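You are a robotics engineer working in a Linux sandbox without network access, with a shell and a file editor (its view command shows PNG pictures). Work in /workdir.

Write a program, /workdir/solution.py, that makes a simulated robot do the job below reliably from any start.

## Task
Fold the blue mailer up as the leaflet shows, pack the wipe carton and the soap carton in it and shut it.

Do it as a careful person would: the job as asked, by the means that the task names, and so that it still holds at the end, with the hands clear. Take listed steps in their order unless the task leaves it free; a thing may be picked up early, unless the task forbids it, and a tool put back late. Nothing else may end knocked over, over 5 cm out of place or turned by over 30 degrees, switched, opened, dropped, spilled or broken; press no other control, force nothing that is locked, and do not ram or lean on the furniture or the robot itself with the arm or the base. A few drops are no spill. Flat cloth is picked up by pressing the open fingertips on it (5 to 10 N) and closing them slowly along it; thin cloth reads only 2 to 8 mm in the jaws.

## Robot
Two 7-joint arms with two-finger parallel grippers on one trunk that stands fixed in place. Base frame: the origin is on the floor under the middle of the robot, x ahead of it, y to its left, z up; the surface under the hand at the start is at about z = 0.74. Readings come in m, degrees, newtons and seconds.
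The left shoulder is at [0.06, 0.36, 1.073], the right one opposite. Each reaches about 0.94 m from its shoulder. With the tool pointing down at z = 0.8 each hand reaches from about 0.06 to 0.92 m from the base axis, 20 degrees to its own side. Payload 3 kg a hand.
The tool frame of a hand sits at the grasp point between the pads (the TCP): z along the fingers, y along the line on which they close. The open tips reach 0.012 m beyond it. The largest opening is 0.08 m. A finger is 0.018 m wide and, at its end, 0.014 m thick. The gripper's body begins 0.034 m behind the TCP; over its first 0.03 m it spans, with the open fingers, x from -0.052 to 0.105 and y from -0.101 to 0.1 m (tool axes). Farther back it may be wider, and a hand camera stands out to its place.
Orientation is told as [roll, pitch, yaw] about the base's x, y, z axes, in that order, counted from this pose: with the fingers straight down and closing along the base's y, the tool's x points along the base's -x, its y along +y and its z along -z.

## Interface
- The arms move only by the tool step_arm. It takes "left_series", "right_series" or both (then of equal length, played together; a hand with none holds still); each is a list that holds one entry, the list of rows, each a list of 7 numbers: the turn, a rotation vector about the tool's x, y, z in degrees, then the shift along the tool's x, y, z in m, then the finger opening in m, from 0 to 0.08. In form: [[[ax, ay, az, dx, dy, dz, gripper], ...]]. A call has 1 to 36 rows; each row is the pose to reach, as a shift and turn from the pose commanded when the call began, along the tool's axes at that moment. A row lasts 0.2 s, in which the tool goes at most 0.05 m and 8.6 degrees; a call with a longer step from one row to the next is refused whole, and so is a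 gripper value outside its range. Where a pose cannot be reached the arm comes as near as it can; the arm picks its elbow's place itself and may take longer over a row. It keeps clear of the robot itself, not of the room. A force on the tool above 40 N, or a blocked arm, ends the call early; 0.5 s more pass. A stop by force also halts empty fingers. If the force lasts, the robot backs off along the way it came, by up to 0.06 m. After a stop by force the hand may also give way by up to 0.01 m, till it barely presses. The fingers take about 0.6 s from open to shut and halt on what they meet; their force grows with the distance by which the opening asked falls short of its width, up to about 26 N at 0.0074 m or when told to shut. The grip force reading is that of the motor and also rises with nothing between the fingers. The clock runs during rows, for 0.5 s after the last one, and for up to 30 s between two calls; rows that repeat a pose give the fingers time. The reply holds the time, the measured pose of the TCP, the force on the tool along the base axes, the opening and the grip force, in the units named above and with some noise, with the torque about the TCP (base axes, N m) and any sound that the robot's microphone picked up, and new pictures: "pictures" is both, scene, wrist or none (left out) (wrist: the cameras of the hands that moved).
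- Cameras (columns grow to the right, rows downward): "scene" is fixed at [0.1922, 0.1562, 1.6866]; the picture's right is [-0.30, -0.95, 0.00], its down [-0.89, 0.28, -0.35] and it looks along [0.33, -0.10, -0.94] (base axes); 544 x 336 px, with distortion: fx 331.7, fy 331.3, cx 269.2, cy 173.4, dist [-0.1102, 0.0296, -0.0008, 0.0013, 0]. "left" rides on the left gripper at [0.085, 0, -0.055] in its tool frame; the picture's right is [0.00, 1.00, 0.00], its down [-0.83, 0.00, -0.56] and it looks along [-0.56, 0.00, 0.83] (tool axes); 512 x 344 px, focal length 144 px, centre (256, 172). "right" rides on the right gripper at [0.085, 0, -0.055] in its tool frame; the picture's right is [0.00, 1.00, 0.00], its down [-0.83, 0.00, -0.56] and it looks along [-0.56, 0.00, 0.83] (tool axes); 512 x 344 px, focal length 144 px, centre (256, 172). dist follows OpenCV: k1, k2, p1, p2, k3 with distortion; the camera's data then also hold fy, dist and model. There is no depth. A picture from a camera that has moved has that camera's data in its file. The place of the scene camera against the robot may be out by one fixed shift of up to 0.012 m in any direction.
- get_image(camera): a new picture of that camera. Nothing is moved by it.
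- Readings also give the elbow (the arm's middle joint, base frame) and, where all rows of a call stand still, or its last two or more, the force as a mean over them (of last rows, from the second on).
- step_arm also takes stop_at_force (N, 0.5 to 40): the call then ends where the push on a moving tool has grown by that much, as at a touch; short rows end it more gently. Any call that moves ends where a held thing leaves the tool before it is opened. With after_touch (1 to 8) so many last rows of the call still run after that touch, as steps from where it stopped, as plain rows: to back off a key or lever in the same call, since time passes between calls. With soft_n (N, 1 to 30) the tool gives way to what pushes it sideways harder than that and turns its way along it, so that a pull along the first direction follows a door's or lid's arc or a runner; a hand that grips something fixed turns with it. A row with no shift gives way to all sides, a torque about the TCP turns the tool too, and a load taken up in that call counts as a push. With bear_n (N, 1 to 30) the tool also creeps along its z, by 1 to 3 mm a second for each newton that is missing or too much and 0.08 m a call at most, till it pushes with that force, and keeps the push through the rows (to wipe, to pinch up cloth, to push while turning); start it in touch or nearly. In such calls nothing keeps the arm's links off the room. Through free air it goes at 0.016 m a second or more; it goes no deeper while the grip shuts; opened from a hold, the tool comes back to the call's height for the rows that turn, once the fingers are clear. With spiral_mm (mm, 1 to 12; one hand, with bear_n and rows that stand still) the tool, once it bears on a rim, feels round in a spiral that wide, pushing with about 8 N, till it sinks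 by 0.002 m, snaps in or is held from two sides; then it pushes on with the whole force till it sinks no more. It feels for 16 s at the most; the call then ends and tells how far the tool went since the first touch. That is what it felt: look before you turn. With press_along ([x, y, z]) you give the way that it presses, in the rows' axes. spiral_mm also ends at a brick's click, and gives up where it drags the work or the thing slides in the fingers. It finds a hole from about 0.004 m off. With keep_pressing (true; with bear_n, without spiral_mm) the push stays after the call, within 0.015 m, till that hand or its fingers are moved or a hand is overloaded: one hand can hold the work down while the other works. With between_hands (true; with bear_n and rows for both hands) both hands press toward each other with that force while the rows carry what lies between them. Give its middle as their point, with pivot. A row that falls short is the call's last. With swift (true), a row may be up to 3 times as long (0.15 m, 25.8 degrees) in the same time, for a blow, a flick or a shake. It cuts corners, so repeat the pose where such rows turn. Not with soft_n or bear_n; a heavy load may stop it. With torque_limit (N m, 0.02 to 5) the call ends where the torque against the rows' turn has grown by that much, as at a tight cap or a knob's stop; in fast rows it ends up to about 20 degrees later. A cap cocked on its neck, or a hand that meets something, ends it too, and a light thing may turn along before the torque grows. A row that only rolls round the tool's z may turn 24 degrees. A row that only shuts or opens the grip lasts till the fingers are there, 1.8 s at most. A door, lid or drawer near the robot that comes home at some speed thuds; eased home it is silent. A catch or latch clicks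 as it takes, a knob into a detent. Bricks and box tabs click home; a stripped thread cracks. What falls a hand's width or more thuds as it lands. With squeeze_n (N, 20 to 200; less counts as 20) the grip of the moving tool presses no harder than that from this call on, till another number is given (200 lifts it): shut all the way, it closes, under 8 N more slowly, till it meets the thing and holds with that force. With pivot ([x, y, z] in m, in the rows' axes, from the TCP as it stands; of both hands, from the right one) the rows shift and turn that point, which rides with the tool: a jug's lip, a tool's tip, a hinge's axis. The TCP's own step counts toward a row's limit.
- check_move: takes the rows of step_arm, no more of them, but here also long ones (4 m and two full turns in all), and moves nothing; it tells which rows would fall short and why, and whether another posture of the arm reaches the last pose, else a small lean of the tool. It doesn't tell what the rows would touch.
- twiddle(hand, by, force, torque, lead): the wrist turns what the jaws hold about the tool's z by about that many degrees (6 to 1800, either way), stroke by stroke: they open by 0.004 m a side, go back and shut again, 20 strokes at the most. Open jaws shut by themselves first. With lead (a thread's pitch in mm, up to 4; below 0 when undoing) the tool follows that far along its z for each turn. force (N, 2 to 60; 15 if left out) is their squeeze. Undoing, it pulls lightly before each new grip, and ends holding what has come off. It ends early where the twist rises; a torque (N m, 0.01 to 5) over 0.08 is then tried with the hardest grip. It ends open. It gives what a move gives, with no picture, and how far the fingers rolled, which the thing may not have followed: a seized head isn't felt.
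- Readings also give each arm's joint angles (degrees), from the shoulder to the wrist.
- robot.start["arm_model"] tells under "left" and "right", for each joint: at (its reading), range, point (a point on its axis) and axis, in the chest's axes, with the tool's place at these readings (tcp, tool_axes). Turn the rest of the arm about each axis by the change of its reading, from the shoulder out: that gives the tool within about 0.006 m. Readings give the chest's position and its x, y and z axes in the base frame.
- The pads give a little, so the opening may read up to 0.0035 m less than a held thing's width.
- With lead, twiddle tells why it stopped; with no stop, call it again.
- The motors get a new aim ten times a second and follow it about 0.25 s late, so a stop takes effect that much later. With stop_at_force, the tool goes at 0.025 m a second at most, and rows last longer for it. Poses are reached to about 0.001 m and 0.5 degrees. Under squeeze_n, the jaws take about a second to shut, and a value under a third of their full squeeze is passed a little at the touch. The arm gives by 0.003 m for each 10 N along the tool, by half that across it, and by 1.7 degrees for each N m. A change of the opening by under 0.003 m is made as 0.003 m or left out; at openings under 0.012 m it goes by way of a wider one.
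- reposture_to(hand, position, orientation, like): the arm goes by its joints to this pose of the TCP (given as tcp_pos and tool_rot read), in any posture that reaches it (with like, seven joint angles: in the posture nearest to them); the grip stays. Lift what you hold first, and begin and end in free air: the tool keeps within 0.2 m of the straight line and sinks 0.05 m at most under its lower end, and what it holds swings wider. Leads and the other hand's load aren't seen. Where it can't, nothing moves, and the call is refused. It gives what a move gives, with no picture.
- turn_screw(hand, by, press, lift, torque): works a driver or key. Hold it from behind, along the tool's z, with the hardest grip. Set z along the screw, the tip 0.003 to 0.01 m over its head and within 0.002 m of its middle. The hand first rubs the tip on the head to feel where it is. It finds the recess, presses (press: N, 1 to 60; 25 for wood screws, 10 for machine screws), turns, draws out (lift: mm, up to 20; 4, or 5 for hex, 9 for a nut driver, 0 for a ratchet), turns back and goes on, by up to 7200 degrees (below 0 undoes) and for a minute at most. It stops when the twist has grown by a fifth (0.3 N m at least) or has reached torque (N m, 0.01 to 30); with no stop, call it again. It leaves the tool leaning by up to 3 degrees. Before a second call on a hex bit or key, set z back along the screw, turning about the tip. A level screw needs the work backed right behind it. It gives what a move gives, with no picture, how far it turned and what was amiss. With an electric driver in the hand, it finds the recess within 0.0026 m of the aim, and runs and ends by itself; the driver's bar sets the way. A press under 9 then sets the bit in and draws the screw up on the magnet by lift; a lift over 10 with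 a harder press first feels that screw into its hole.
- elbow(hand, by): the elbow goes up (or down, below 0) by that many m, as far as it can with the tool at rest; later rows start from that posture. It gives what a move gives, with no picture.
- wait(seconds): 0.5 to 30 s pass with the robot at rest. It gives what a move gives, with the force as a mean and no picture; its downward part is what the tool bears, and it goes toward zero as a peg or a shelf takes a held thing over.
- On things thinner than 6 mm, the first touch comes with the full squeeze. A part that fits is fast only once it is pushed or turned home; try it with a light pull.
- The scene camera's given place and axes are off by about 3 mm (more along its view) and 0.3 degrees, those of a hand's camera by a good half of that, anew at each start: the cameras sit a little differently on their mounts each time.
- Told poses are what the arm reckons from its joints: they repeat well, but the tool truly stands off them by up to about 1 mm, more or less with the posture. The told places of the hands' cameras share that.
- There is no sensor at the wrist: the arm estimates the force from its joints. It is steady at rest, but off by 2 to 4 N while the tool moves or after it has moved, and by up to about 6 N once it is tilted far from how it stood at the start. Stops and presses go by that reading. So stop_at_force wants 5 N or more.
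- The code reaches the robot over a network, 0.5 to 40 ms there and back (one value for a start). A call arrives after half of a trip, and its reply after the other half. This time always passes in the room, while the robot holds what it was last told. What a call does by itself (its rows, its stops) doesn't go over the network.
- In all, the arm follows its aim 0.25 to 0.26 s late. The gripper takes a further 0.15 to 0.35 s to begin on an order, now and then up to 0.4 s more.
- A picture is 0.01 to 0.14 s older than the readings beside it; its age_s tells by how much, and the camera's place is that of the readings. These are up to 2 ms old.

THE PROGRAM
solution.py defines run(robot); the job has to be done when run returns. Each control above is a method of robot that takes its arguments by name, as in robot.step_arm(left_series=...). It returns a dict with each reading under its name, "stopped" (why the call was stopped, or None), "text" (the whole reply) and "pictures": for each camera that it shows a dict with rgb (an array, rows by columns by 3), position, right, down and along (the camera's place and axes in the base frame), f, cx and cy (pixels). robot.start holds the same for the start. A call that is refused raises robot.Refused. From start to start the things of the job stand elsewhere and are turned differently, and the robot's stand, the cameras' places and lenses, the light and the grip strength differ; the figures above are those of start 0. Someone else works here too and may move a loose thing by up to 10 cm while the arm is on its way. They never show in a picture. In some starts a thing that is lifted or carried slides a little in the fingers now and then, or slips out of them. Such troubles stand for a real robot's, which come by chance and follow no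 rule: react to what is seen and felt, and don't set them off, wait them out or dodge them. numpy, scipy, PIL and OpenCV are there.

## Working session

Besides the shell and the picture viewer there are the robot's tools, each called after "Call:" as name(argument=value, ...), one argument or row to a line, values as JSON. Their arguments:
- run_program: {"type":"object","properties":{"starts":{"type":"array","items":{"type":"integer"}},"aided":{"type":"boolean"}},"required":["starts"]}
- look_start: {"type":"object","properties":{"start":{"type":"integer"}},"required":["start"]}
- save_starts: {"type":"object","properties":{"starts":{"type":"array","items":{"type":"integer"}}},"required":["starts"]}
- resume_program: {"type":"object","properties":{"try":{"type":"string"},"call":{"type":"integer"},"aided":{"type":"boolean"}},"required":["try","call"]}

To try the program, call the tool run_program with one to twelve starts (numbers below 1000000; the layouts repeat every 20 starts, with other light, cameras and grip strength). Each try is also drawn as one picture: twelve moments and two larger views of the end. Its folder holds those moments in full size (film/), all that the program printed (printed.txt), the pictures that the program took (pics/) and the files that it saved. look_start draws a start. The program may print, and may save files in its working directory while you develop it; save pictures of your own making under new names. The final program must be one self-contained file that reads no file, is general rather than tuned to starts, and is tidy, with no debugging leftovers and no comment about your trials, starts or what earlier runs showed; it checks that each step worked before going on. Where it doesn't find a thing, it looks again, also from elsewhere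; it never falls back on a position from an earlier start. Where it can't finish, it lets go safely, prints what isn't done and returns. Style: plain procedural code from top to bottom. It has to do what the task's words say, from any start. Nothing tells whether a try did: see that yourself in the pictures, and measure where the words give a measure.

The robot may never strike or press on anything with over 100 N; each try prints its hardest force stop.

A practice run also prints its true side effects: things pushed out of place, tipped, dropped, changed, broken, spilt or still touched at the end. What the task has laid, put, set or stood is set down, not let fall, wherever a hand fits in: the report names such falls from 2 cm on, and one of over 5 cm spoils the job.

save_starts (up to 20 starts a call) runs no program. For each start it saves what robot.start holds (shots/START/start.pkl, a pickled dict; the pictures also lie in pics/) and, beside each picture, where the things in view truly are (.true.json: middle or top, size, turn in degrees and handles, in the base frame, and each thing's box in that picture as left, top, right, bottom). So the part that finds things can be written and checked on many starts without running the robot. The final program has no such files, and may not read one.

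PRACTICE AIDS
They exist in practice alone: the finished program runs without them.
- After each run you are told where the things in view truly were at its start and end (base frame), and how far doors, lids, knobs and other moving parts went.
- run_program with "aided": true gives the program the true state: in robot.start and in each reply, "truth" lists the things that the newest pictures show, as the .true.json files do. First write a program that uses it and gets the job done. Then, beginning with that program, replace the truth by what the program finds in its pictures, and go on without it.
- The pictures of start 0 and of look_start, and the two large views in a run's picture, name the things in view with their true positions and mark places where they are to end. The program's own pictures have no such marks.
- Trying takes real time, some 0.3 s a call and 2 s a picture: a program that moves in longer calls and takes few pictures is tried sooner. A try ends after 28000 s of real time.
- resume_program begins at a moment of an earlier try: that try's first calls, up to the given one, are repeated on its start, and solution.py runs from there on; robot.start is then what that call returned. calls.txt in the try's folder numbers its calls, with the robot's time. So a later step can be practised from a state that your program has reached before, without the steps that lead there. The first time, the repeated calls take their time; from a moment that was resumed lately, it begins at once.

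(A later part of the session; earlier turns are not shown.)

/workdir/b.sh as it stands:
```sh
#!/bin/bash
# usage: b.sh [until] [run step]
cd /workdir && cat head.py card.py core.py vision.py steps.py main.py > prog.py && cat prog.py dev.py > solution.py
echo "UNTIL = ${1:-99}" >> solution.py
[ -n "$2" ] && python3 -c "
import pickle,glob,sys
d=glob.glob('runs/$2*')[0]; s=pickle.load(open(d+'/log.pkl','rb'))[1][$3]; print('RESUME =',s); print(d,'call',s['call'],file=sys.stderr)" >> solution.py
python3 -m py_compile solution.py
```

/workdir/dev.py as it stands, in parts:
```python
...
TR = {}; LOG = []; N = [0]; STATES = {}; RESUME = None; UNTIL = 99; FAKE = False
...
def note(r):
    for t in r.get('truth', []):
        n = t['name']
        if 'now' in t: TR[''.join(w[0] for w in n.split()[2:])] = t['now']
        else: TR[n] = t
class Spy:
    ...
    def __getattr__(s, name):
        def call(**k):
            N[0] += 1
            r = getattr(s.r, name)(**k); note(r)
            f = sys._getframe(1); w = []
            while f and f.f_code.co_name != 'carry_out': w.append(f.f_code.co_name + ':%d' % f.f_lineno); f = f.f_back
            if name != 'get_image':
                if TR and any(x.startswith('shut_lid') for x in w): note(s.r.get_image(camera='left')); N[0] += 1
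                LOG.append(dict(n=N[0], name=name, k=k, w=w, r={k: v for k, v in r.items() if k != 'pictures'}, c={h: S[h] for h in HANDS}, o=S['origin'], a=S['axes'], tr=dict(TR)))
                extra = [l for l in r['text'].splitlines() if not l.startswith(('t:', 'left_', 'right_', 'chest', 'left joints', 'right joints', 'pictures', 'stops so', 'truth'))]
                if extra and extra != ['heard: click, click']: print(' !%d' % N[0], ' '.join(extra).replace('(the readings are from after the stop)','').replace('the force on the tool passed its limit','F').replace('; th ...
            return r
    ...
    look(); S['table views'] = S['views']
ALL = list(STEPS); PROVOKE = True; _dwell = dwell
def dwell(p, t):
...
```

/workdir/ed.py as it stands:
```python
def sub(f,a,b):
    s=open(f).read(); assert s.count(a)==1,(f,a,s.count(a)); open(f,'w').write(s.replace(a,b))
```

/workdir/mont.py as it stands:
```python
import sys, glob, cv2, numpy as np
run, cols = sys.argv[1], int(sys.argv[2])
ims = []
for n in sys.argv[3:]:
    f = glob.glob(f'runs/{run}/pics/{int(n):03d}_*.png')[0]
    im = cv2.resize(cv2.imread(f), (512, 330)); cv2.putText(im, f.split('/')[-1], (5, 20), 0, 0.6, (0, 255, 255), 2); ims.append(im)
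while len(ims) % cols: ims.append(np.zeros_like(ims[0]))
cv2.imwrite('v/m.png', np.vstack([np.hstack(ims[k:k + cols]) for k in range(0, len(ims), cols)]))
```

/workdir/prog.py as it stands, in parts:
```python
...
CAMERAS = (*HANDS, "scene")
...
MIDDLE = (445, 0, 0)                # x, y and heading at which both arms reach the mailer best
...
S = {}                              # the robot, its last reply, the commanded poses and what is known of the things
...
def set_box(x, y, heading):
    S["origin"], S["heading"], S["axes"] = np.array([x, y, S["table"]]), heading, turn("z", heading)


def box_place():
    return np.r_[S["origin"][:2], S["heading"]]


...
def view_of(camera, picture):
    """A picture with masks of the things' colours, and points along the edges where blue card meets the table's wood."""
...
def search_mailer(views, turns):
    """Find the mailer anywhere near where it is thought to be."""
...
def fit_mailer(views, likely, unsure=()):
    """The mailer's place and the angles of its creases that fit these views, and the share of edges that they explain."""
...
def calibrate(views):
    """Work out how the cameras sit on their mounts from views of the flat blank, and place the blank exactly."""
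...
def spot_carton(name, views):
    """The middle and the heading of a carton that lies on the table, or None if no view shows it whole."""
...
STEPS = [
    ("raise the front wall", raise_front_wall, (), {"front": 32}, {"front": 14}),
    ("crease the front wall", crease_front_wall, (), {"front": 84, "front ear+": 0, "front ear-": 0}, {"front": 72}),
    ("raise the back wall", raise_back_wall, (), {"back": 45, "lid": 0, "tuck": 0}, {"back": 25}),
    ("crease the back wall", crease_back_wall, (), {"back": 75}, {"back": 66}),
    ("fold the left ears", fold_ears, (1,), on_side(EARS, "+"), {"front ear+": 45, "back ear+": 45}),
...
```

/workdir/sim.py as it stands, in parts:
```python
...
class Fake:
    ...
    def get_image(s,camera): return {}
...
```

View /workdir/v/m.png

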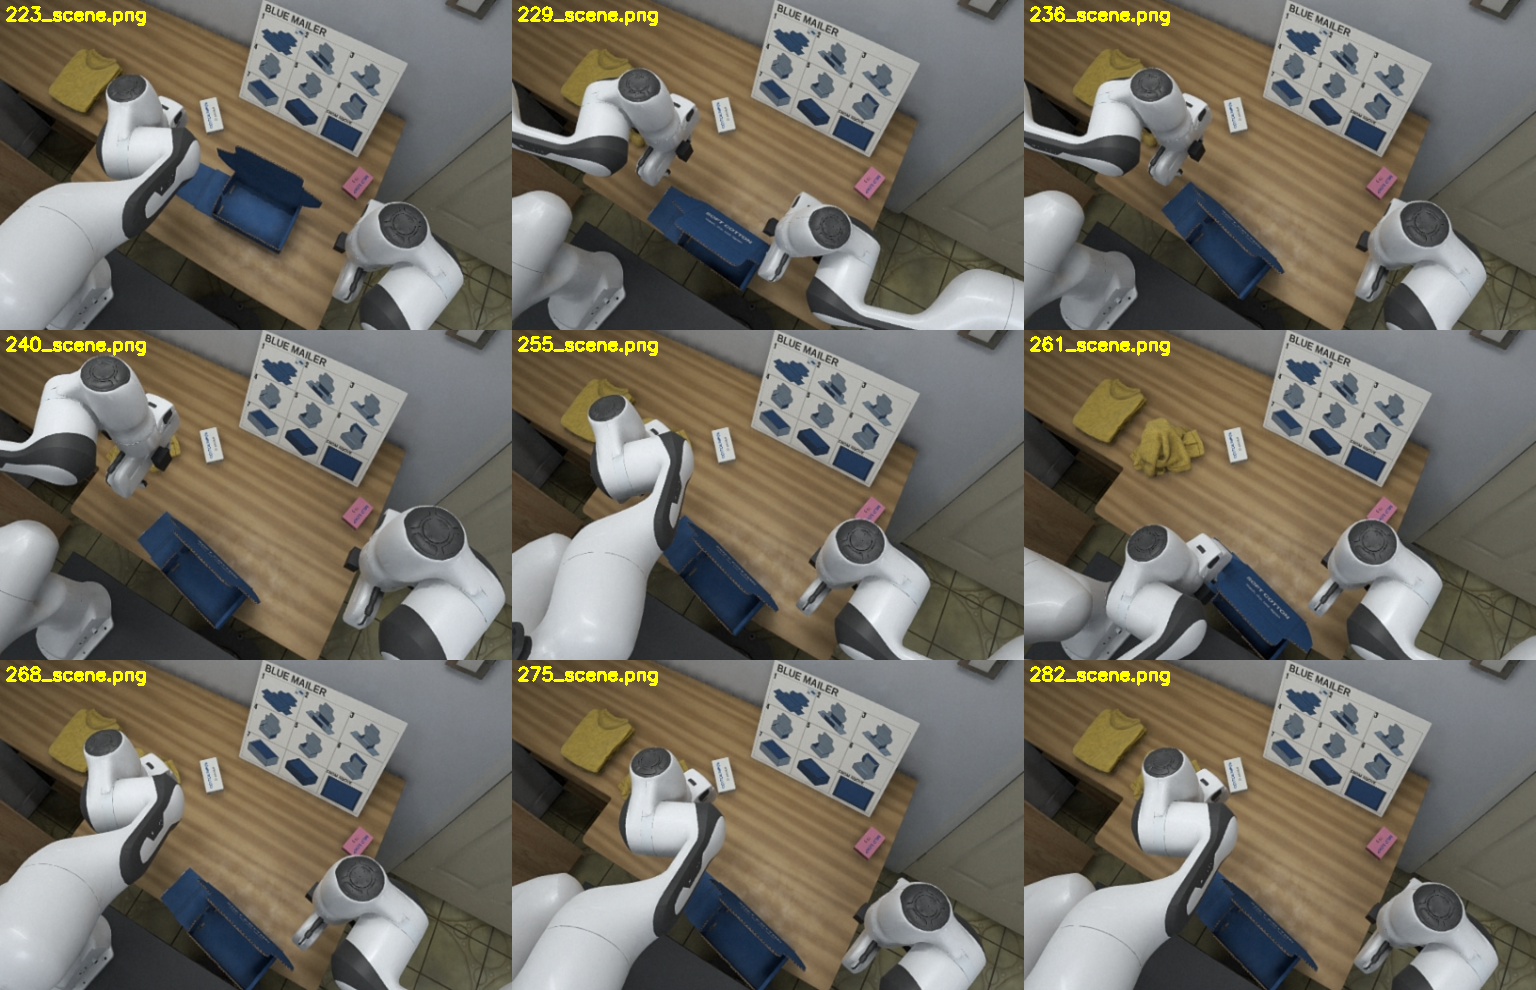

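```bash
cd /workdir && cat > t40.py <<'EOF'
import sys, glob, json, numpy as np, cv2
from prog import *
np.set_printoptions(precision=1, suppress=True, linewidth=200)
def load(run, n):
    f = glob.glob(f'runs/{run}/pics/{int(n):03d}_*.png')
    out = []
    for p in f:
        d = json.load(open(p[:-4] + '.json')); d['rgb'] = cv2.imread(p)[..., ::-1]
        out.append(view_of(p.split('_')[-1][:-4], d))
    return out
def init(run):
    S.update(table=740.0, angles={}, clicks=0, errors=dict.fromkeys(CAMERAS, np.zeros(6)))
    early = load(run, 0); set_box(*MIDDLE); search_mailer(early, range(-180, 180, 15))
    ns = sorted({int(p.split('/')[-1][:3]) for p in glob.glob(f'runs/{run}/pics/*.png')})
    v = sum([load(run, n) for n in ns[1:4]], [])
    calibrate(v + early); return ns
if __name__ == '__main__':
    run = '079_start418'; ns = init(run); print(box_place())
    for n in (5, 12, 18, 40, 43, 49, 61, 68, 74, 96, 103, 113, 120, 125, 135, 158, 180, 223):
        v = load(run, n); print(n, spot_carton('soap carton', v), end=' | ')
    A = {}
    for s in STEPS[:7]: A |= s[3]
    S['angles'] = A
    for g in ((221, 222, 223), (228, 229), (234, 235, 236), (253, 254, 255), (260, 261), (266, 267, 268)):
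        v = sum([load(run, n) for n in g], [])
        set_box(350, 0, 0); search_mailer(v, range(-45, 46, 15))
        p, a, q = fit_mailer(v, A, ['lid']); print('\n', g, p, round(a['lid']), round(q, 2), [np.round(x['position'], 3) * 1000 for x in v], end='')
EOF
python3 t40.py; python3 mont.py 079_start418 3 74 96 103 113 221 228
```

```text
[417.5  85.5 -13.7]
5 None | 12 None | 18 None | 40 None | 43 None | 49 None | 61 None | 68 None | 74 None | 96 None | 103 None | 113 [ 570.  -183.1  163.3] | 120 None | 125 None | 135 [ 570.1 -183.   163.7] | 158 [ 570.2 -183.   162.5] | 180 [ 663.1 -176.4  166. ] | 223 [ 662.7 -176.7  164.9] | 
 (221, 222, 223) [438.6  37.9   0.8] 2 0.95 [array([408., 369., 966.]), array([ 422., -301.,  967.]), array([ 211.,  -77., 1676.])]
 (228, 229) [302.   97.9  -3.4] 44 0.91 [array([413., 373., 967.]), array([ 211.,  -77., 1676.])]
 (234, 235, 236) [285.9 102.9 -13.2] 0 0.87 [array([414., 373., 967.]), array([ 423., -298.,  967.]), array([ 211.,  -77., 1676.])]
 (253, 254, 255) [281.7  81.9 -14.4] 14 0.89 [array([420., 432., 967.]), array([ 381., -219.,  967.]), array([ 211.,  -77., 1676.])]
 (260, 261) [253.   -0.7 -14. ] 32 0.84 [array([ 380., -220.,  967.]), array([ 211.,  -77., 1676.])]
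 (266, 267, 268) [254.5  -1.1 -13.2] 12 0.88 [array([421., 412., 966.]), array([ 379., -238.,  967.]), array([ 211.,  -77., 1676.])]
```

View /workdir/v/m.png

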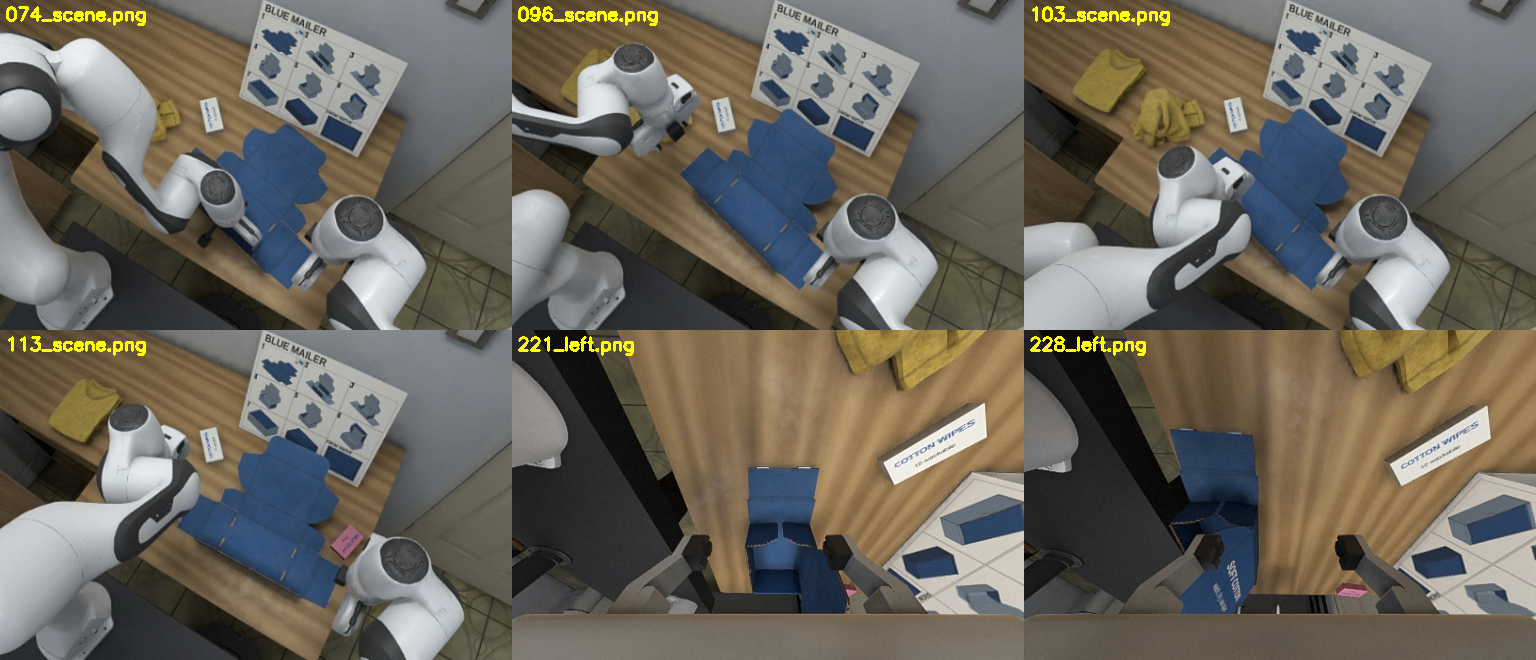

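```bash
cd /workdir && cp prog.py old/prog_19of20.py && python3 - <<'EOF'
from ed import sub
sub('dev.py', 'PROVOKE = True', 'PROVOKE = False')
sub('dev.py', "if TR and any(x.startswith('shut_lid') for x in w): note(s.r.get_image(camera='left')); N[0] += 1",
 "if TR and any(x.startswith('get_ready') for x in w): note(s.r.get_image(camera='scene')); N[0] += 1")
EOF
./b.sh; cat lg.py; cat t31.py | head -40
```

```text
"""lg.py RUN first last keys : per-call log"""
import pickle,sys,glob,numpy as np
from scipy.spatial.transform import Rotation as Rot
d=sorted(glob.glob('runs/%s*'%sys.argv[1]))[-1]; L=pickle.load(open(d+'/log.pkl','rb'))[0]; f=lambda v,p=0:','.join('%.*f'%(p,x) for x in v)
for e in L:
    if not int(sys.argv[2])<=e['n']<=int(sys.argv[3]): continue
    r=e['r']; A=e['a'].T; o=[e['n'],[w for w in e['w'] if not w.startswith('move')][0][-13:]]
    for h in('left','right'):
        if h+'_series' in e['k']:
            row=e['k'][h+'_series'][0][-1]; c=e['c'][h]; aim=c[0]+c[1]@row[3:6]*1000; p=1000*np.array(r[h+'_tcp_pos']); R=Rot.from_euler('xyz',r[h+'_tool_rot'],degrees=True).as_matrix()
            o+=[h[0].upper()+f(A@(p-12*R[:,2]-e['o'])),'e'+f(A@(p-aim),1),'F'+f(A@r[h+'_ft_force']),'w%.1f'%(1000*r[h+'_width'])]
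    for k in sys.argv[4:]:
        n={'box':'blue mailer','wipe':'wipe carton','soap':'soap carton'}.get(k)
        if n and n in e['tr']: t=e['tr'][n]; o.append('%s %s %.0f t%s'%(k,f(A@(1000*np.array(t['centre'])-e['o'])),t['yaw']+90*(k=='box')-np.degrees(np.arctan2(A[0,1],A[0,0])),t.get('tilt')))
        elif not n: o.append('%s=%s'%(k,e['tr'].get(k)))
    print(*o,r.get('heard') or '')
"""rehearsed room of the first steps, blank as found or moved"""
from t28 import *
runs=[d for d in sorted(glob.glob('runs/0[67][01345]*')) if os.path.exists(d+'/log.pkl') and 9 in pickle.load(open(d+'/log.pkl','rb'))[1] and 0 in pickle.load(open(d+'/log.pkl','rb'))[1]]
def work(a):
    k,i=a; rng=np.random.default_rng(1000*k+i); d=runs[i%len(runs)]
    state(d,k); b=rng.uniform(0,6.3); r=float(sys.argv[2])*rng.uniform(0.3,1); place=box_place()+[r*np.cos(b),r*np.sin(b),rng.uniform(-1,1)*r/10]; set_box(*place)
    P=paths_of(k); room,post=choose_postures(P)
    o=np.zeros((0,3)); t=[]
    for h in P:
        why.clear(); rest=parked(h)
        r,o=rehearse(h,post.get(h,np.array(S['last'][h+'_joint angles'])),([above(rest,150),rest] if h in post else [])+P[h]+[rest],o); m=min(why,key=lambda w:w[0]); t.append('%s %.0f%s %s'%(h[0],m[0],m[1],post.get(h,'')))
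    return k,room,place,t+[d[5:]]
R=multiprocessing.Pool(2).map(work,[(k,i) for k in eval(sys.argv[1]) for i in range(len(runs))])
for k in eval(sys.argv[1]):
    v=sorted([r for r in R if r[0]==k],key=lambda r:r[1]); print(k,STEPS[k][0],len(v),np.percentile([r[1] for r in v],[0,5,25,50,100]))
    for r in v[:4]: print('    %.0f'%r[1],r[2],*r[3])
```

Call:
run_program(
  starts=[418,409],
  aided=true,
)

```text
start 418: the program ran to its end; ended at 860 s after 432 calls; force stops 0; side effects: none; picture: runs/080_start418/film.png
truly, at the start (base frame, m): blue mailer middle [0.419, 0.086, 0.741], turned -104.0 degrees; wipe carton middle [0.641, 0.312, 0.749], turned 44.0 degrees; blue mailer inside top [0.423, 0.085, 0.743], turned -104.0 degrees; soap carton middle [0.57, -0.183, 0.749], turned 164.0 degrees; blue mailer left inner wall middle [0.468, 0.284, 0.741], turned to 0.0 degrees (shut 90.0, open 0.0); blue mailer left wall top middle [0.46, 0.251, 0.741], turned to 0.0 degrees (shut 90.0, open 0.0); yellow t-shirt middle [0.521, 0.499, 0.772], its own corners (two of the hem, then the upper outer ends) [[0.442, 0.495, 0.741], [0.514, 0.503, 0.741], [0.57, 0.401, 0.741], [0.466, 0.576, 0.741]], the middle of its top edge [0.605, 0.477, 0.745], 20% lying open; blue mailer left outer wall middle [0.451, 0.217, 0.741], turned to 0.0 degrees (shut 90.0, open 0.0); blue mailer left front ear middle [0.358, 0.233, 0.741], turned to -0.0 degrees (shut 90.0, open 0.0); blue mailer left back ear middle [0.541, 0.188, 0.741], turned to 0.0 degrees (shut 90.0, open 0.0); blue mailer right lid wing middle [0.577, -0.072, 0.742], turned to 0.0 degrees (shut 90.0, open 0.0); mailer leaflet middle [0.839, 0.063, 0.873], turned -91.0 degrees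; blue mailer tuck flap middle [0.691, 0.019, 0.742], turned to -0.0 degrees (shut 90.0, open 0.0); blue mailer left lid wing middle [0.632, 0.152, 0.742], turned to 0.0 degrees (shut 90.0, open 0.0); blue mailer lid middle [0.603, 0.04, 0.742], turned to 0.0 degrees (shut 90.0, open 0.0); blue mailer right back ear middle [0.48, -0.062, 0.741], turned to 0.0 degrees (shut 90.0, open 0.0)
truly, at the end (base frame, m): blue mailer left wall top middle [0.422, 0.099, 0.805], turned to 89.3 degrees (shut 90.0, open 0.0); blue mailer right wall top middle [0.423, -0.102, 0.805], turned to 88.5 degrees (shut 90.0, open 0.0); blue mailer left outer wall middle [0.422, 0.102, 0.773], turned to 89.6 degrees (shut 90.0, open 0.0); blue mailer right outer wall middle [0.423, -0.105, 0.773], turned to 89.6 degrees (shut 90.0, open 0.0); blue mailer left inner wall middle [0.422, 0.095, 0.774], turned to 90.1 degrees (shut 90.0, open 0.0); blue mailer right lid wing middle [0.423, -0.094, 0.779], turned to 89.0 degrees (shut 90.0, open 0.0); blue mailer right inner wall middle [0.423, -0.098, 0.774], turned to 90.8 degrees (shut 90.0, open 0.0); blue mailer lid middle [0.423, -0.002, 0.803], turned to 90.3 degrees (shut 90.0, open 0.0); blue mailer tuck flap middle [0.362, -0.002, 0.773], turned to 89.8 degrees (shut 90.0, open 0.0); blue mailer front wall middle [0.358, -0.002, 0.773], turned to 89.3 degrees (shut 90.0, open 0.0); blue mailer back wall middle [0.486, -0.001, 0.773], turned to 91.1 degrees (shut 90.0, open 0.0); yellow t-shirt middle [0.521, 0.499, 0.772], its own corners (two of the hem, then the upper outer ends) [[0.442, 0.495, 0.741], [0.514, 0.503, 0.741], [0.57, 0.401, 0.741], [0.466, 0.576, 0.741]], the middle of its top edge [0.605, 0.477, 0.745], 20% lying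 open
truly, parts that move: blue mailer left inner wall turns from 90 (shut) to 0 (open) degrees: 0 at the start, 0 to 102.2 on the way, 90.1 at the end; blue mailer left wall top turns from 90 (shut) to 0 (open) degrees: 0 at the start, -0.2 to 98.1 on the way, 89.3 at the end; blue mailer left outer wall turns from 90 (shut) to 0 (open) degrees: 0 at the start, -0.3 to 89.7 on the way, 89.6 at the end; blue mailer left front ear turns from 90 (shut) to 0 (open) degrees: -0 at the start, -14 to 144.3 on the way, 89.6 at the end; blue mailer left back ear turns from 90 (shut) to 0 (open) degrees: 0 at the start, -1.2 to 143.3 on the way, 89.6 at the end; blue mailer right lid wing turns from 90 (shut) to 0 (open) degrees: 0 at the start, 0 to 152.6 on the way, 89 at the end; blue mailer tuck flap turns from 90 (shut) to 0 (open) degrees: -0 at the start, -0.7 to 154.4 on the way, 89.8 at the end; blue mailer left lid wing turns from 90 (shut) to 0 (open) degrees: 0 at the start, 0 to 155 on the way, 90.1 at the end
slid -1.0 slid 1.5 The mailer is folded, packed and shut.
lid 90.3 90.3

start 409: the program ran to its end; ended at 851 s after 449 calls; force stops 0; side effects: none; picture: runs/080_start409/film.png
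truly, at the start (base frame, m): blue mailer middle [0.39, 0.02, 0.741], turned -96.0 degrees; wipe carton middle [0.553, 0.263, 0.749], turned 18.0 degrees; blue mailer inside top [0.394, 0.019, 0.743], turned -96.0 degrees; soap carton middle [0.586, -0.223, 0.749], turned 156.0 degrees; blue mailer left inner wall middle [0.413, 0.222, 0.741], turned to 0.0 degrees (shut 90.0, open 0.0); yellow t-shirt middle [0.521, 0.45, 0.772], its own corners (two of the hem, then the upper outer ends) [[0.442, 0.445, 0.741], [0.514, 0.454, 0.741], [0.57, 0.351, 0.741], [0.466, 0.526, 0.741]], the middle of its top edge [0.605, 0.427, 0.745], 20% lying open; blue mailer left wall top middle [0.409, 0.188, 0.741], turned to 0.0 degrees (shut 90.0, open 0.0); blue mailer left back ear middle [0.498, 0.137, 0.741], turned to 0.0 degrees (shut 90.0, open 0.0); blue mailer left outer wall middle [0.405, 0.154, 0.741], turned to 0.0 degrees (shut 90.0, open 0.0); blue mailer right lid wing middle [0.566, -0.117, 0.741], turned to 0.0 degrees (shut 90.0, open 0.0); blue mailer right back ear middle [0.469, -0.119, 0.741], turned to 0.0 degrees (shut 90.0, open 0.0); blue mailer left lid wing middle [0.592, 0.113, 0.741], turned to 0.0 degrees (shut 90.0, open 0.0); blue mailer left front ear middle [0.311, 0.158, 0.741], turned to -0.0 degrees (shut 90.0, open 0.0); blue mailer lid middle [0.578, -0.002, 0.741], turned to -0.0 degrees (shut 90.0, open 0.0); blue mailer tuck flap middle [0.668, -0.012, 0.741], turned to -0.0 degrees (shut 90.0, open 0.0); blue mailer right inner wall middle [0.367, -0.183, 0.741], turned to 0.0 degrees (shut 90.0, open 0.0)
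truly, at the end (base frame, m): blue mailer right wall top middle [0.428, -0.101, 0.805], turned to 87.6 degrees (shut 90.0, open 0.0); blue mailer left wall top middle [0.425, 0.099, 0.805], turned to 89.5 degrees (shut 90.0, open 0.0); blue mailer right outer wall middle [0.428, -0.105, 0.773], turned to 89.6 degrees (shut 90.0, open 0.0); blue mailer left outer wall middle [0.425, 0.102, 0.773], turned to 89.6 degrees (shut 90.0, open 0.0); blue mailer right lid wing middle [0.428, -0.093, 0.779], turned to 89.6 degrees (shut 90.0, open 0.0); blue mailer left inner wall middle [0.425, 0.095, 0.774], turned to 89.8 degrees (shut 90.0, open 0.0); yellow t-shirt middle [0.521, 0.45, 0.772], its own corners (two of the hem, then the upper outer ends) [[0.442, 0.445, 0.741], [0.514, 0.454, 0.741], [0.57, 0.351, 0.741], [0.466, 0.526, 0.741]], the middle of its top edge [0.605, 0.427, 0.745], 20% lying open; blue mailer lid middle [0.427, -0.001, 0.803], turned to 90.5 degrees (shut 90.0, open 0.0); blue mailer front wall middle [0.362, -0.002, 0.773], turned to 89.3 degrees (shut 90.0, open 0.0)
truly, parts that move: blue mailer left inner wall turns from 90 (shut) to 0 (open) degrees: 0 at the start, 0 to 98.5 on the way, 89.8 at the end; blue mailer left wall top turns from 90 (shut) to 0 (open) degrees: 0 at the start, -0.4 to 98 on the way, 89.5 at the end; blue mailer left back ear turns from 90 (shut) to 0 (open) degrees: 0 at the start, -3.1 to 143.6 on the way, 89.6 at the end; blue mailer left outer wall turns from 90 (shut) to 0 (open) degrees: 0 at the start, -0.5 to 89.7 on the way, 89.6 at the end; blue mailer right lid wing turns from 90 (shut) to 0 (open) degrees: 0 at the start, 0 to 154.2 on the way, 89.6 at the end; blue mailer right back ear turns from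 90 (shut) to 0 (open) degrees: 0 at the start, -1.2 to 143.6 on the way, 89.6 at the end; blue mailer left lid wing turns from 90 (shut) to 0 (open) degrees: 0 at the start, 0 to 155.3 on the way, 90.4 at the end; blue mailer left front ear turns from 90 (shut) to 0 (open) degrees: -0 at the start, -16.2 to 143.3 on the way, 89.6 at the end
slid -0.5 slid 3.0 The mailer is folded, packed and shut.
lid 90.5 90.5
```

```bash
cd /workdir && cat runs/080_start418/notes.txt | cut -c1-110; python3 - <<'EOF'
import pickle, numpy as np
np.set_printoptions(precision=0, suppress=True, linewidth=200)
for run in ('080_start418', '080_start409'):
    L, ST = pickle.load(open(f'runs/{run}/log.pkl', 'rb')); last = {}
    print(run, {k: v['call'] for k, v in ST.items()})
    for p, e in zip(L, L[1:]):
        for n in ('blue mailer', 'soap carton', 'wipe carton'):
            if n in e['tr']:
                c = 1000 * np.array(e['tr'][n]['centre'])
                if n in last and np.linalg.norm(c - last[n]) > 15 and e['n'] < ST[9]['call']: print('  ', e['n'], n, last[n], c, e['w'][-1])
                last[n] = c
        if e['name'] == 'reposture_to':
            h = e['k']['hand']; print(e['n'], h, 'dt %.1f' % (e['r']['t'] - p['r']['t']), np.array(p['r'][h + '_joint angles']), np.array(e['r'][h + '_joint angles']))
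EOF
```

```text
   4 [417  85 -14] e [-1.6 -0.5  0.4] q0.93 c2
0 raise front wall @4 t8
   35 [418  85 -14] e [-0.9 -0.5  0.5] fw 28/28 q0.92 c2
1 crease front wall @35 t61
   51 [420  85 -13] e [-1.  -0.2 -0.1] fw 84/82 lfe -0/-1 rfe -1/-1 q0.93 c2
2 raise back wall @51 t96
   82 [419  85 -13] e [-1.1 -1.  -0.3] bw 44/43 l -0/1 tf 3/-0 q0.97 c2
3 crease back wall @82 t154
   100 [435  31   1] e [-0.1  0.4 -0.1] q0.92 c2
   122 [434  31   1] e [-1.5  0.   0.1] bw 77/76 q0.91 c2
4 fold left ears @122 t224
   146 [434  31   1] e [-1.5 -0.2 -0. ] lfe 85/83 lbe 86/82 q0.97 c2
5 fold right ears @146 t280
   170 [433  31   1] e [-0.8 -1.2  0. ] rfe 84/83 rbe 89/82 q0.96 c2
6 roll right wall @170 t328
   214 [434  37   1] e [-1.4 -1.4  0. ] row 89/90 rwt 90/89 riw 90/90 fw 90/88 bw 89/89 q0.95 c2
7 roll left wall @214 t421
   252 [432  32   1] e [-1.7 -1.1 -0.2] low 88/90 lwt 91/89 liw 90/90 q0.91 c2
8 pack wipe carton @252 t507
   280 [439  33   0] e [-1.3  0.4  0.3] q0.91 c2
9 pack soap carton @280 t544
   292 [437  78   0] e [-1.6 -0.1  0.4] q0.92 c2
   320 [437  78   0] e [-1.6 -0.2  0.4] q0.92 c2
10 bend tuck flap @320 t591
   338 [444  -2   0] e [-0.4  0.1 -0.3] q0.91 c2
   373 [443  -2   0] e [-1.5 -0.6 -0.2] tf 89/91 q0.90 c2
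11 bend left wing @373 t688
   387 [443  -1  -1] e [-1.6 -0.1 -0.5] llw 93/90 q0.90 c2
12 bend right wing @387 t728
   407 [443  -1   0] e [-1.6 -0.3 -0.2] rlw 92/89 q0.90 c2
13 shut lid @407 t782
   430 [422  -3   0] e [-1.2 -0.9  0.2] l 90/90 q0.87 c0
080_start418 {0: 4, 1: 35, 2: 51, 3: 82, 4: 122, 5: 146, 6: 170, 7: 214, 8: 252, 9: 280, 10: 320, 11: 373, 12: 387, 13: 407}
8 left dt 5.4 [ 15. -26. -10. 146.  -5.  59. -96.] [-105.   56.  120.  142.  -47.   80.  -62.]
55 right dt 3.8 [ 14. -27.  16. 146.   8.  60. -53.] [-76.  60. 120. 142. -50.  82.  -5.]
86 left dt 8.3 [-107.   55.  121.  143.  -46.   78.  -62.] [ 121.   47. -125.  144.   39.   72. -132.]
   94 blue mailer [419.  87. 742.] [435.  32. 742.] crease_back_wall:779
104 left dt 4.8 [ 136.   52. -131.  150.   38.   74. -109.] [  8. -33.   4. 152.   3.  61. -79.]
126 left dt 4.7 [ 11. -34.   2. 152.   1.  61. -77.] [-102.   62.  126.  148.  -47.   82.  -36.]
150 right dt 1.0 [-85.  64. 121. 144. -51.  85. -27.] [-90.  57. 122. 144. -46.  80. -31.]
174 left dt 8.2 [-105.   58.  127.  149.  -44.   79.  -39.] [ 135.   54. -130.  150.   40.   76. -111.]
218 left dt 9.7 [ 134.   54. -130.  150.   40.   76. -111.] [-97.  69. 123. 148. -51.  89. -33.]
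256 left dt 4.4 [-93.  74. 122. 147. -54.  93. -29.] [  8. -34.   5. 153.   3.  61. -79.]
   270 wipe carton [641. 313. 749.] [407. 306. 833.] pack:959
   274 wipe carton [407. 306. 833.] [443.  66. 767.] pack:963
296 right dt 4.3 [-75.  64. 118. 140. -53.  86. -20.] [ 14. -25.  12. 145.   6.  60. -68.]
324 left dt 6.3 [ 31. -37. -24. 152. -16.  63. -71.] [ 131.   51. -132.  150.   37.   74. -116.]
342 left dt 4.8 [ 138.   49. -128.  146.   38.   73. -105.] [ 10. -29.   6. 149.   4.  60. -76.]
348 right dt 4.9 [ 15. -30.   1. 150.   0.  60. -74.] [-102.   51.  127.  146.  -40.   74.  -39.]
391 right dt 8.5 [-100.   53.  126.  146.  -42.   76.  -37.] [ 135.   52. -127.  146.   41.   75. -107.]
080_start409 {0: 4, 1: 40, 2: 56, 3: 88, 4: 122, 5: 146, 6: 170, 7: 207, 8: 263, 9: 291, 10: 331, 11: 384, 12: 404, 13: 424}
8 right dt 4.9 [ 21. -32.   0. 152.   0.  61. -62.] [-106.   47.  134.  149.  -34.   71.  -33.]
14 left dt 5.7 [ 20. -35.  -4. 154.  -3.  62. -79.] [-107.   56.  130.  150.  -41.   77.  -46.]
60 right dt 1.2 [-110.   45.  136.  150.  -32.   70.  -36.] [-94.  59. 126. 148. -45.  80. -24.]
   94 blue mailer [391.  19. 742.] [425.  -1. 742.] crease_back_wall:779
104 left dt 4.7 [-14. -39.  30. 152.  20.  64. -85.] [-113.   47.  136.  151.  -32.   70.  -41.]
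126 left dt 1.2 [-112.   48.  135.  151.  -34.   71.  -40.] [-97.  61. 126. 149. -46.  81. -29.]
150 right dt 0.9 [-99.  56. 125. 147. -44.  78. -39.] [-96.  60. 124. 146. -47.  81. -37.]
   213 blue mailer [431.   5. 742.] [435. -15. 742.] roll_side_wall:833
223 left dt 10.3 [-89.  67. 123. 147. -51.  87. -22.] [ 139.   56. -127.  148.   43.   78. -102.]
229 right dt 1.2 [-88.  72. 120. 143. -56.  92. -33.] [-96.  59. 122. 144. -48.  81. -40.]
267 left dt 5.5 [ 144.   51. -130.  149.   38.   74.  -97.] [ 12. -32.   8. 151.   5.  61. -69.]
   281 wipe carton [553. 263. 749.] [397. 254. 834.] pack:959
   285 wipe carton [397. 254. 834.] [445.  15. 767.] pack:963
   286 wipe carton [445.  15. 767.] [446.  15. 752.] pack:969
307 right dt 4.1 [-89.  57. 121. 143. -47.  80. -34.] [ 11. -26.   9. 146.   4.  60. -76.]
335 left dt 4.9 [ 16. -33.  -2. 152.  -1.  61. -73.] [-108.   54.  129.  149.  -40.   76.  -39.]
353 left dt 4.6 [-103.   50.  127.  146.  -40.   74.  -40.] [ 10. -29.   7. 149.   4.  60. -76.]
359 right dt 5.2 [ 15. -29.   2. 149.   1.  60. -74.] [-110.   43.  132.  147.  -33.   69.  -46.]
388 right dt 0.8 [-108.   45.  131.  146.  -34.   70.  -45.] [-110.   44.  132.  146.  -33.   69.  -46.]
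408 right dt 4.6 [-110.   44.  132.  147.  -33.   69.  -46.] [ 10. -29.   6. 149.   4.  60. -76.]
```

```bash
cd /workdir && ls runs/079_start418/pics/ | grep -c png; ls runs/078_start409/pics/*scene.png | xargs -n1 basename | paste -sd' '; cat > t41.py <<'EOF'
import pickle, glob, numpy as np
np.set_printoptions(precision=0, suppress=True, linewidth=200)
n = 0
for d in sorted(glob.glob('runs/0[5-8]*/log.pkl')):
    try: L, ST = pickle.load(open(d, 'rb'))
    except Exception: continue
    n += 1; last = {}
    for e in L:
        for nm in ('blue mailer', 'soap carton', 'wipe carton'):
            if nm in e['tr']:
                c = np.r_[1000 * np.array(e['tr'][nm]['centre'])[:2], e['tr'][nm]['yaw']]
                if nm in last and np.linalg.norm((c - last[nm][0])[:2]) > 30:
                    ws = {w.split(':')[0] for x in L if last[nm][1] < x['n'] <= e['n'] for w in x['w']}
                    recent = {w.split(':')[0] for x in L if e['n'] - 12 < x['n'] <= e['n'] for w in x['w']}
                    if not (nm == 'blue mailer' and recent & {'slide_mailer', 'centre_mailer', 'shut_lid'}) and not (nm != 'blue mailer' and 'carry' in recent):
                        print(d[5:17], e['n'], nm, last[nm][0], c, e['w'][-1], e['name'])
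                if nm not in last or np.any(c != last[nm][0]): last[nm] = (c, e['n'])
print(n)
EOF
python3 t41.py | tail -40
```

```text
82
000_scene.png 005_scene.png 016_scene.png 022_scene.png 043_scene.png 046_scene.png 052_scene.png 063_scene.png 070_scene.png 076_scene.png 098_scene.png 101_scene.png 111_scene.png 117_scene.png 122_scene.png 132_scene.png 135_scene.png 140_scene.png 152_scene.png 158_scene.png 163_scene.png 175_scene.png 178_scene.png 214_scene.png 217_scene.png 226_scene.png 235_scene.png 266_scene.png 280_scene.png 287_scene.png 298_scene.png 301_scene.png 309_scene.png 312_scene.png 321_scene.png 335_scene.png 338_scene.png 346_scene.png 349_scene.png 358_scene.png 364_scene.png 382_scene.png 391_scene.png 402_scene.png 411_scene.png 422_scene.png 425_scene.png 442_scene.png
074_start303 316 wipe carton [ 461.    5. -179.] [ 449.   34. -179.] bend_tuck:1004 step_arm
074_start304 324 soap carton [ 466.  -64. -179.] [ 456.  -34. -180.] bend_tuck:1004 step_arm
074_start304 324 wipe carton [ 457.    3. -179.] [ 448.   34. -180.] bend_tuck:1004 step_arm
074_start305 280 wipe carton [462.   8.   4.] [459.  53.   4.] pack:923 step_arm
074_start306 252 wipe carton [460.  65.  -1.] [461. 109.  -1.] pack:923 step_arm
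074_start306 289 soap carton [464.  42.  -1.] [455. -35.   0.] bend_tuck:1004 step_arm
074_start306 289 wipe carton [461. 109.  -1.] [450.  33.   0.] bend_tuck:1004 step_arm
074_start309 290 blue mailer [442.   8. -68.] [559.  22. -11.] bend_tuck:1012 step_arm
074_start309 290 soap carton [ 465.  -19. -158.] [617.  25. -81.] bend_tuck:1012 step_arm
074_start309 290 wipe carton [433.  41.  23.] [547.  23.  83.] bend_tuck:1012 step_arm
074_start309 291 wipe carton [547.  23.  83.] [575.  12. 102.] bend_tuck:1012 step_arm
075_start312 253 wipe carton [466.  56. 180.] [467. 110. 180.] pack:925 step_arm
075_start312 292 wipe carton [466. 110. 179.] [467. 215. 179.] pack:925 step_arm
075_start312 346 soap carton [470. 148. 179.] [453. -34. 179.] bend_tuck:1006 step_arm
075_start312 346 wipe carton [466. 215. 180.] [449.  33. 180.] bend_tuck:1006 step_arm
075_start313 333 soap carton [463. -83.   0.] [456. -35.   1.] bend_tuck:1006 step_arm
075_start313 333 wipe carton [457. -15.   0.] [450.  33.   0.] bend_tuck:1006 step_arm
075_start314 224 wipe carton [741. 231.  77.] [671. 180.  79.] pack:942 step_arm
075_start315 245 wipe carton [462.  23.   1.] [462.  58.   1.] pack:925 step_arm
075_start316 303 wipe carton [460. -12. 179.] [461.  43. 179.] pack:925 step_arm
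075_start318 269 wipe carton [ 446.   59. -179.] [ 445.  103. -179.] pack:925 step_arm
075_start318 306 soap carton [ 451.   36. -179.] [ 454.  -34. -179.] bend_tuck:1006 step_arm
075_start318 306 wipe carton [ 445.  104. -179.] [ 448.   34. -179.] bend_tuck:1006 step_arm
075_start329 267 wipe carton [433.  17.   4.] [430.  62.   4.] pack:925 step_arm
075_start329 307 soap carton [ 443.   -5. -176.] [ 458.  -34. -180.] bend_tuck:1006 step_arm
075_start329 307 wipe carton [430.  63.   4.] [450.  35.   1.] bend_tuck:1006 step_arm
077_start309 270 wipe carton [425.  19.   6.] [423.  54.   6.] pack:933 step_arm
077_start309 310 wipe carton [423.  54.   6.] [448.  34.   1.] bend_tuck:1014 step_arm
077_start320 239 wipe carton [ 698.  298. -179.] [ 658.  307. -179.] pack:950 step_arm
077_start320 265 wipe carton [ 450.   65. -179.] [ 449.  120. -179.] pack:933 step_arm
077_start320 302 soap carton [454.  54. 179.] [454. -33. 180.] bend_tuck:1014 step_arm
077_start320 302 wipe carton [ 449.  120. -179.] [ 448.   33. -179.] bend_tuck:1014 step_arm
077_start326 253 wipe carton [457.  60.  -2.] [459. 114.  -2.] pack:933 step_arm
077_start326 290 soap carton [459.  47.  -3.] [453. -34.   0.] bend_tuck:1014 step_arm
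077_start326 290 wipe carton [459. 115.  -3.] [449.  34.   0.] bend_tuck:1014 step_arm
080_start409 297 wipe carton [446.  15.   4.] [444.  60.   4.] pack:933 step_arm
080_start418 286 wipe carton [ 442.   66. -179.] [ 442.  110. -179.] pack:933 step_arm
080_start418 332 soap carton [ 448.   43. -179.] [ 456.  -35. -179.] bend_tuck:1014 step_arm
080_start418 332 wipe carton [ 442.  109. -179.] [ 449.   31. -180.] bend_tuck:1014 step_arm
115
```

```bash
cd /workdir && python3 - <<'EOF'
from ed import sub
sub('t41.py', "and not (nm != 'blue mailer' and 'carry' in recent):", "and not (nm != 'blue mailer' and ('carry' in recent or last[nm][0][0] < 500)):")
EOF
python3 t41.py | tail -30
cat > t42.py <<'EOF'
from t40 import *
run = '078_start409'; ns = init(run)
A = {}
for s in STEPS[:8]: A |= s[3]
S['angles'] = A
for n in (266, 280, 287, 298, 301, 309, 312, 321):
    v = sum([load(run, k) for k in (n - 2, n - 1, n)], [])
    set_box(440, 0, 0); search_mailer(v, range(-15, 16, 15))
    p, a, q = fit_mailer(v, A, ['lid']); print(n, len(v), p, round(a['lid']), round(q, 2), spot_carton('wipe carton', v))
EOF
python3 t42.py; python3 mont.py 078_start409 3 266 279 280
```

```text
051_start14/ 203 wipe carton [744. 233.  77.] [ 409.  280. -179.] pack:857 step_arm
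051_start14/ 225 soap carton [ 713. -209.   63.] [ 419. -270.    1.] pack:857 step_arm
054_start121 169 blue mailer [ 464.   11. -106.] [434.   4. -89.] roll_side_wall:783 step_arm
056_start201 247 soap carton [ 652. -265.    4.] [ 572. -262.   15.] pack:874 step_arm
057_start216 273 wipe carton [588. 191. 104.] [552. 173. 102.] pack:894 step_arm
057_start216 275 wipe carton [552. 173. 102.] [500. 147. 101.] pack:894 step_arm
058_start217 412 soap carton [518. -84.  -6.] [542. -14.  -2.] centre_mailer:648 step_arm
058_start217 412 wipe carton [517. -12.   5.] [539.  60.   8.] centre_mailer:648 step_arm
058_start217 422 soap carton [543. -12.  -2.] [573. -82.  -4.] centre_mailer:648 step_arm
058_start217 422 wipe carton [539.  62.   8.] [571.  -8.   6.] centre_mailer:648 step_arm
058_start218 400 blue mailer [441.  30. -90.] [ 366.   36. -131.] pack:903 step_arm
065_start266 230 wipe carton [678. 304. -16.] [641. 305. -14.] pack:925 step_arm
065_start267 261 soap carton [ 639. -241.    6.] [ 595. -211.    8.] pack:925 step_arm
074_start309 290 blue mailer [442.   8. -68.] [559.  22. -11.] bend_tuck:1012 step_arm
074_start309 291 wipe carton [547.  23.  83.] [575.  12. 102.] bend_tuck:1012 step_arm
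075_start314 224 wipe carton [741. 231.  77.] [671. 180.  79.] pack:942 step_arm
077_start320 239 wipe carton [ 698.  298. -179.] [ 658.  307. -179.] pack:950 step_arm
115
266 3 [426.7 -18.6   3.6] 0 0.89 [554.5 262.3  19. ]
280 2 [421.6 -39.3   0.9] 1 0.86 None
287 3 [421.2 -38.8   1. ] 1 0.9 [555.3 262.1  18.4]
298 2 [421.4 -39.3   0.9] 1 0.87 None
301 2 [421.7 -39.4   0.8] 0 0.87 None
309 3 [429.8 -38.    0.4] 1 0.9 [434.6  -1.4 180. ]
312 2 [429.8 -37.5   0.5] 2 0.83 None
321 3 [429.9  26.7   0.1] 1 0.89 [433.9  63.6 180. ]
```

View /workdir/v/m.png

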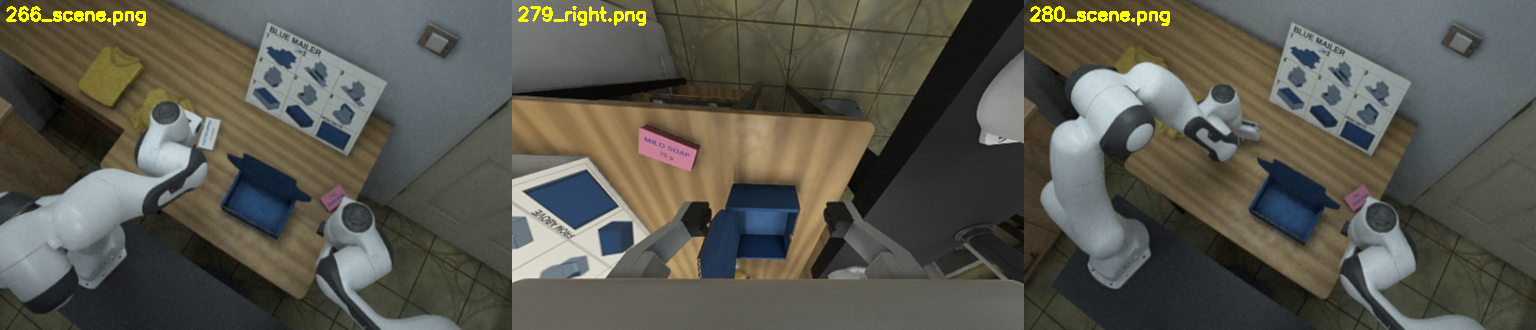

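```bash
cd /workdir && grep -n reposture runs/078_start409/calls.txt | cut -d: -f2 | paste -sd' '; sed -n '228,252p' runs/078_start409/calls.txt | paste -sd' '; echo; sed -n '132,160p' runs/079_start418/calls.txt | paste -sd' '; cat > t43.py <<'EOF'
import pickle, glob, numpy as np
np.set_printoptions(precision=0, suppress=True, linewidth=200)
R = []
for d in sorted(glob.glob('runs/0[6-8]*/log.pkl')):
    try: L, ST = pickle.load(open(d, 'rb'))
    except Exception: continue
    for i, (p, e) in enumerate(zip(L, L[1:])):
        if e['name'] == 'reposture_to' and 'blue mailer' in p['tr']:
            h = e['k']['hand']; a, b = np.array(p['r'][h + '_joint angles']), np.array(e['r'][h + '_joint angles'])
            nxt = next((x for x0, x in zip(L[i + 1:], L[i + 2:]) if x['n'] > x0['n'] + 1), None)
            if nxt is None: continue
            mv = 1000 * np.linalg.norm(np.subtract(nxt['tr']['blue mailer']['centre'], p['tr']['blue mailer']['centre']))
            st = max(k for k in ST if ST[k]['call'] <= e['n'])
            R.append((d[5:17], e['n'], st, h, np.abs(a - b).max(), e['r']['t'] - p['r']['t'], mv))
print(len(R))
for lo, hi in ((0, 60), (60, 190), (190, 400)):
    s = [r for r in R if lo <= r[4] < hi]; l = [r for r in s if r[2] >= 4]
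    print(lo, hi, len(s), 'lid up', len(l), 'dt/deg', np.percentile([100 * r[5] / r[4] for r in s], [0, 50, 90, 100]).round(1).tolist(), 'moved', [(r[0], r[1], r[2], r[3], round(r[6])) for r in s if r[6] > 4][:14])
EOF
python3 t43.py
```

```text
6 22.2 s reposture_to 9 30.3 s reposture_to 52 113.5 s reposture_to 93 188.6 s reposture_to 130 279.8 s reposture_to 199 433.1 s reposture_to 202 436.8 s reposture_to 237 519.1 s reposture_to 292 587.2 s reposture_to 329 636.4 s reposture_to 355 698.5 s reposture_to 372 748.0 s reposture_to 375 756.0 s reposture_to
228 499.1 s step_arm 229 501.7 s step_arm 230 503.4 s step_arm 231 504.7 s step_arm 232 507.4 s step_arm 233 507.5 s get_image 234 507.5 s get_image 235 507.6 s get_image 236 513.9 s step_arm 237 519.1 s reposture_to 238 520.5 s step_arm 239 523.6 s step_arm 240 524.3 s step_arm 241 524.4 s get_image 242 525.4 s step_arm 243 525.4 s get_image 244 526.3 s step_arm 245 526.3 s get_image 246 528.0 s step_arm 247 529.7 s step_arm 248 529.7 s get_image 249 529.8 s get_image 250 532.0 s step_arm 251 536.7 s step_arm 252 538.2 s step_arm

132 286.2 s get_image 133 291.1 s step_arm 134 292.0 s reposture_to 135 293.4 s step_arm 136 294.5 s step_arm 137 294.5 s get_image 138 294.6 s get_image 139 296.8 s step_arm 140 298.8 s step_arm 141 300.7 s step_arm 142 300.7 s get_image 143 300.8 s get_image 144 309.0 s step_arm 145 314.3 s step_arm 146 318.8 s step_arm 147 326.6 s step_arm 148 330.5 s step_arm 149 332.6 s step_arm 150 335.3 s step_arm 151 335.4 s get_image 152 335.4 s get_image 153 335.4 s get_image 154 340.8 s step_arm 155 349.2 s reposture_to 156 350.6 s step_arm 157 352.3 s step_arm 158 352.3 s get_image 159 352.4 s get_image 160 353.9 s step_arm
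824
0 60 223 lid up 189 dt/deg [4.7, 8.7, 22.0, 100.0] moved []
60 190 525 lid up 305 dt/deg [3.3, 3.8, 4.2, 5.9] moved [('075_start317', 79, 2, 'right', 5)]
190 400 76 lid up 30 dt/deg [3.2, 3.5, 3.8, 4.5] moved []
```

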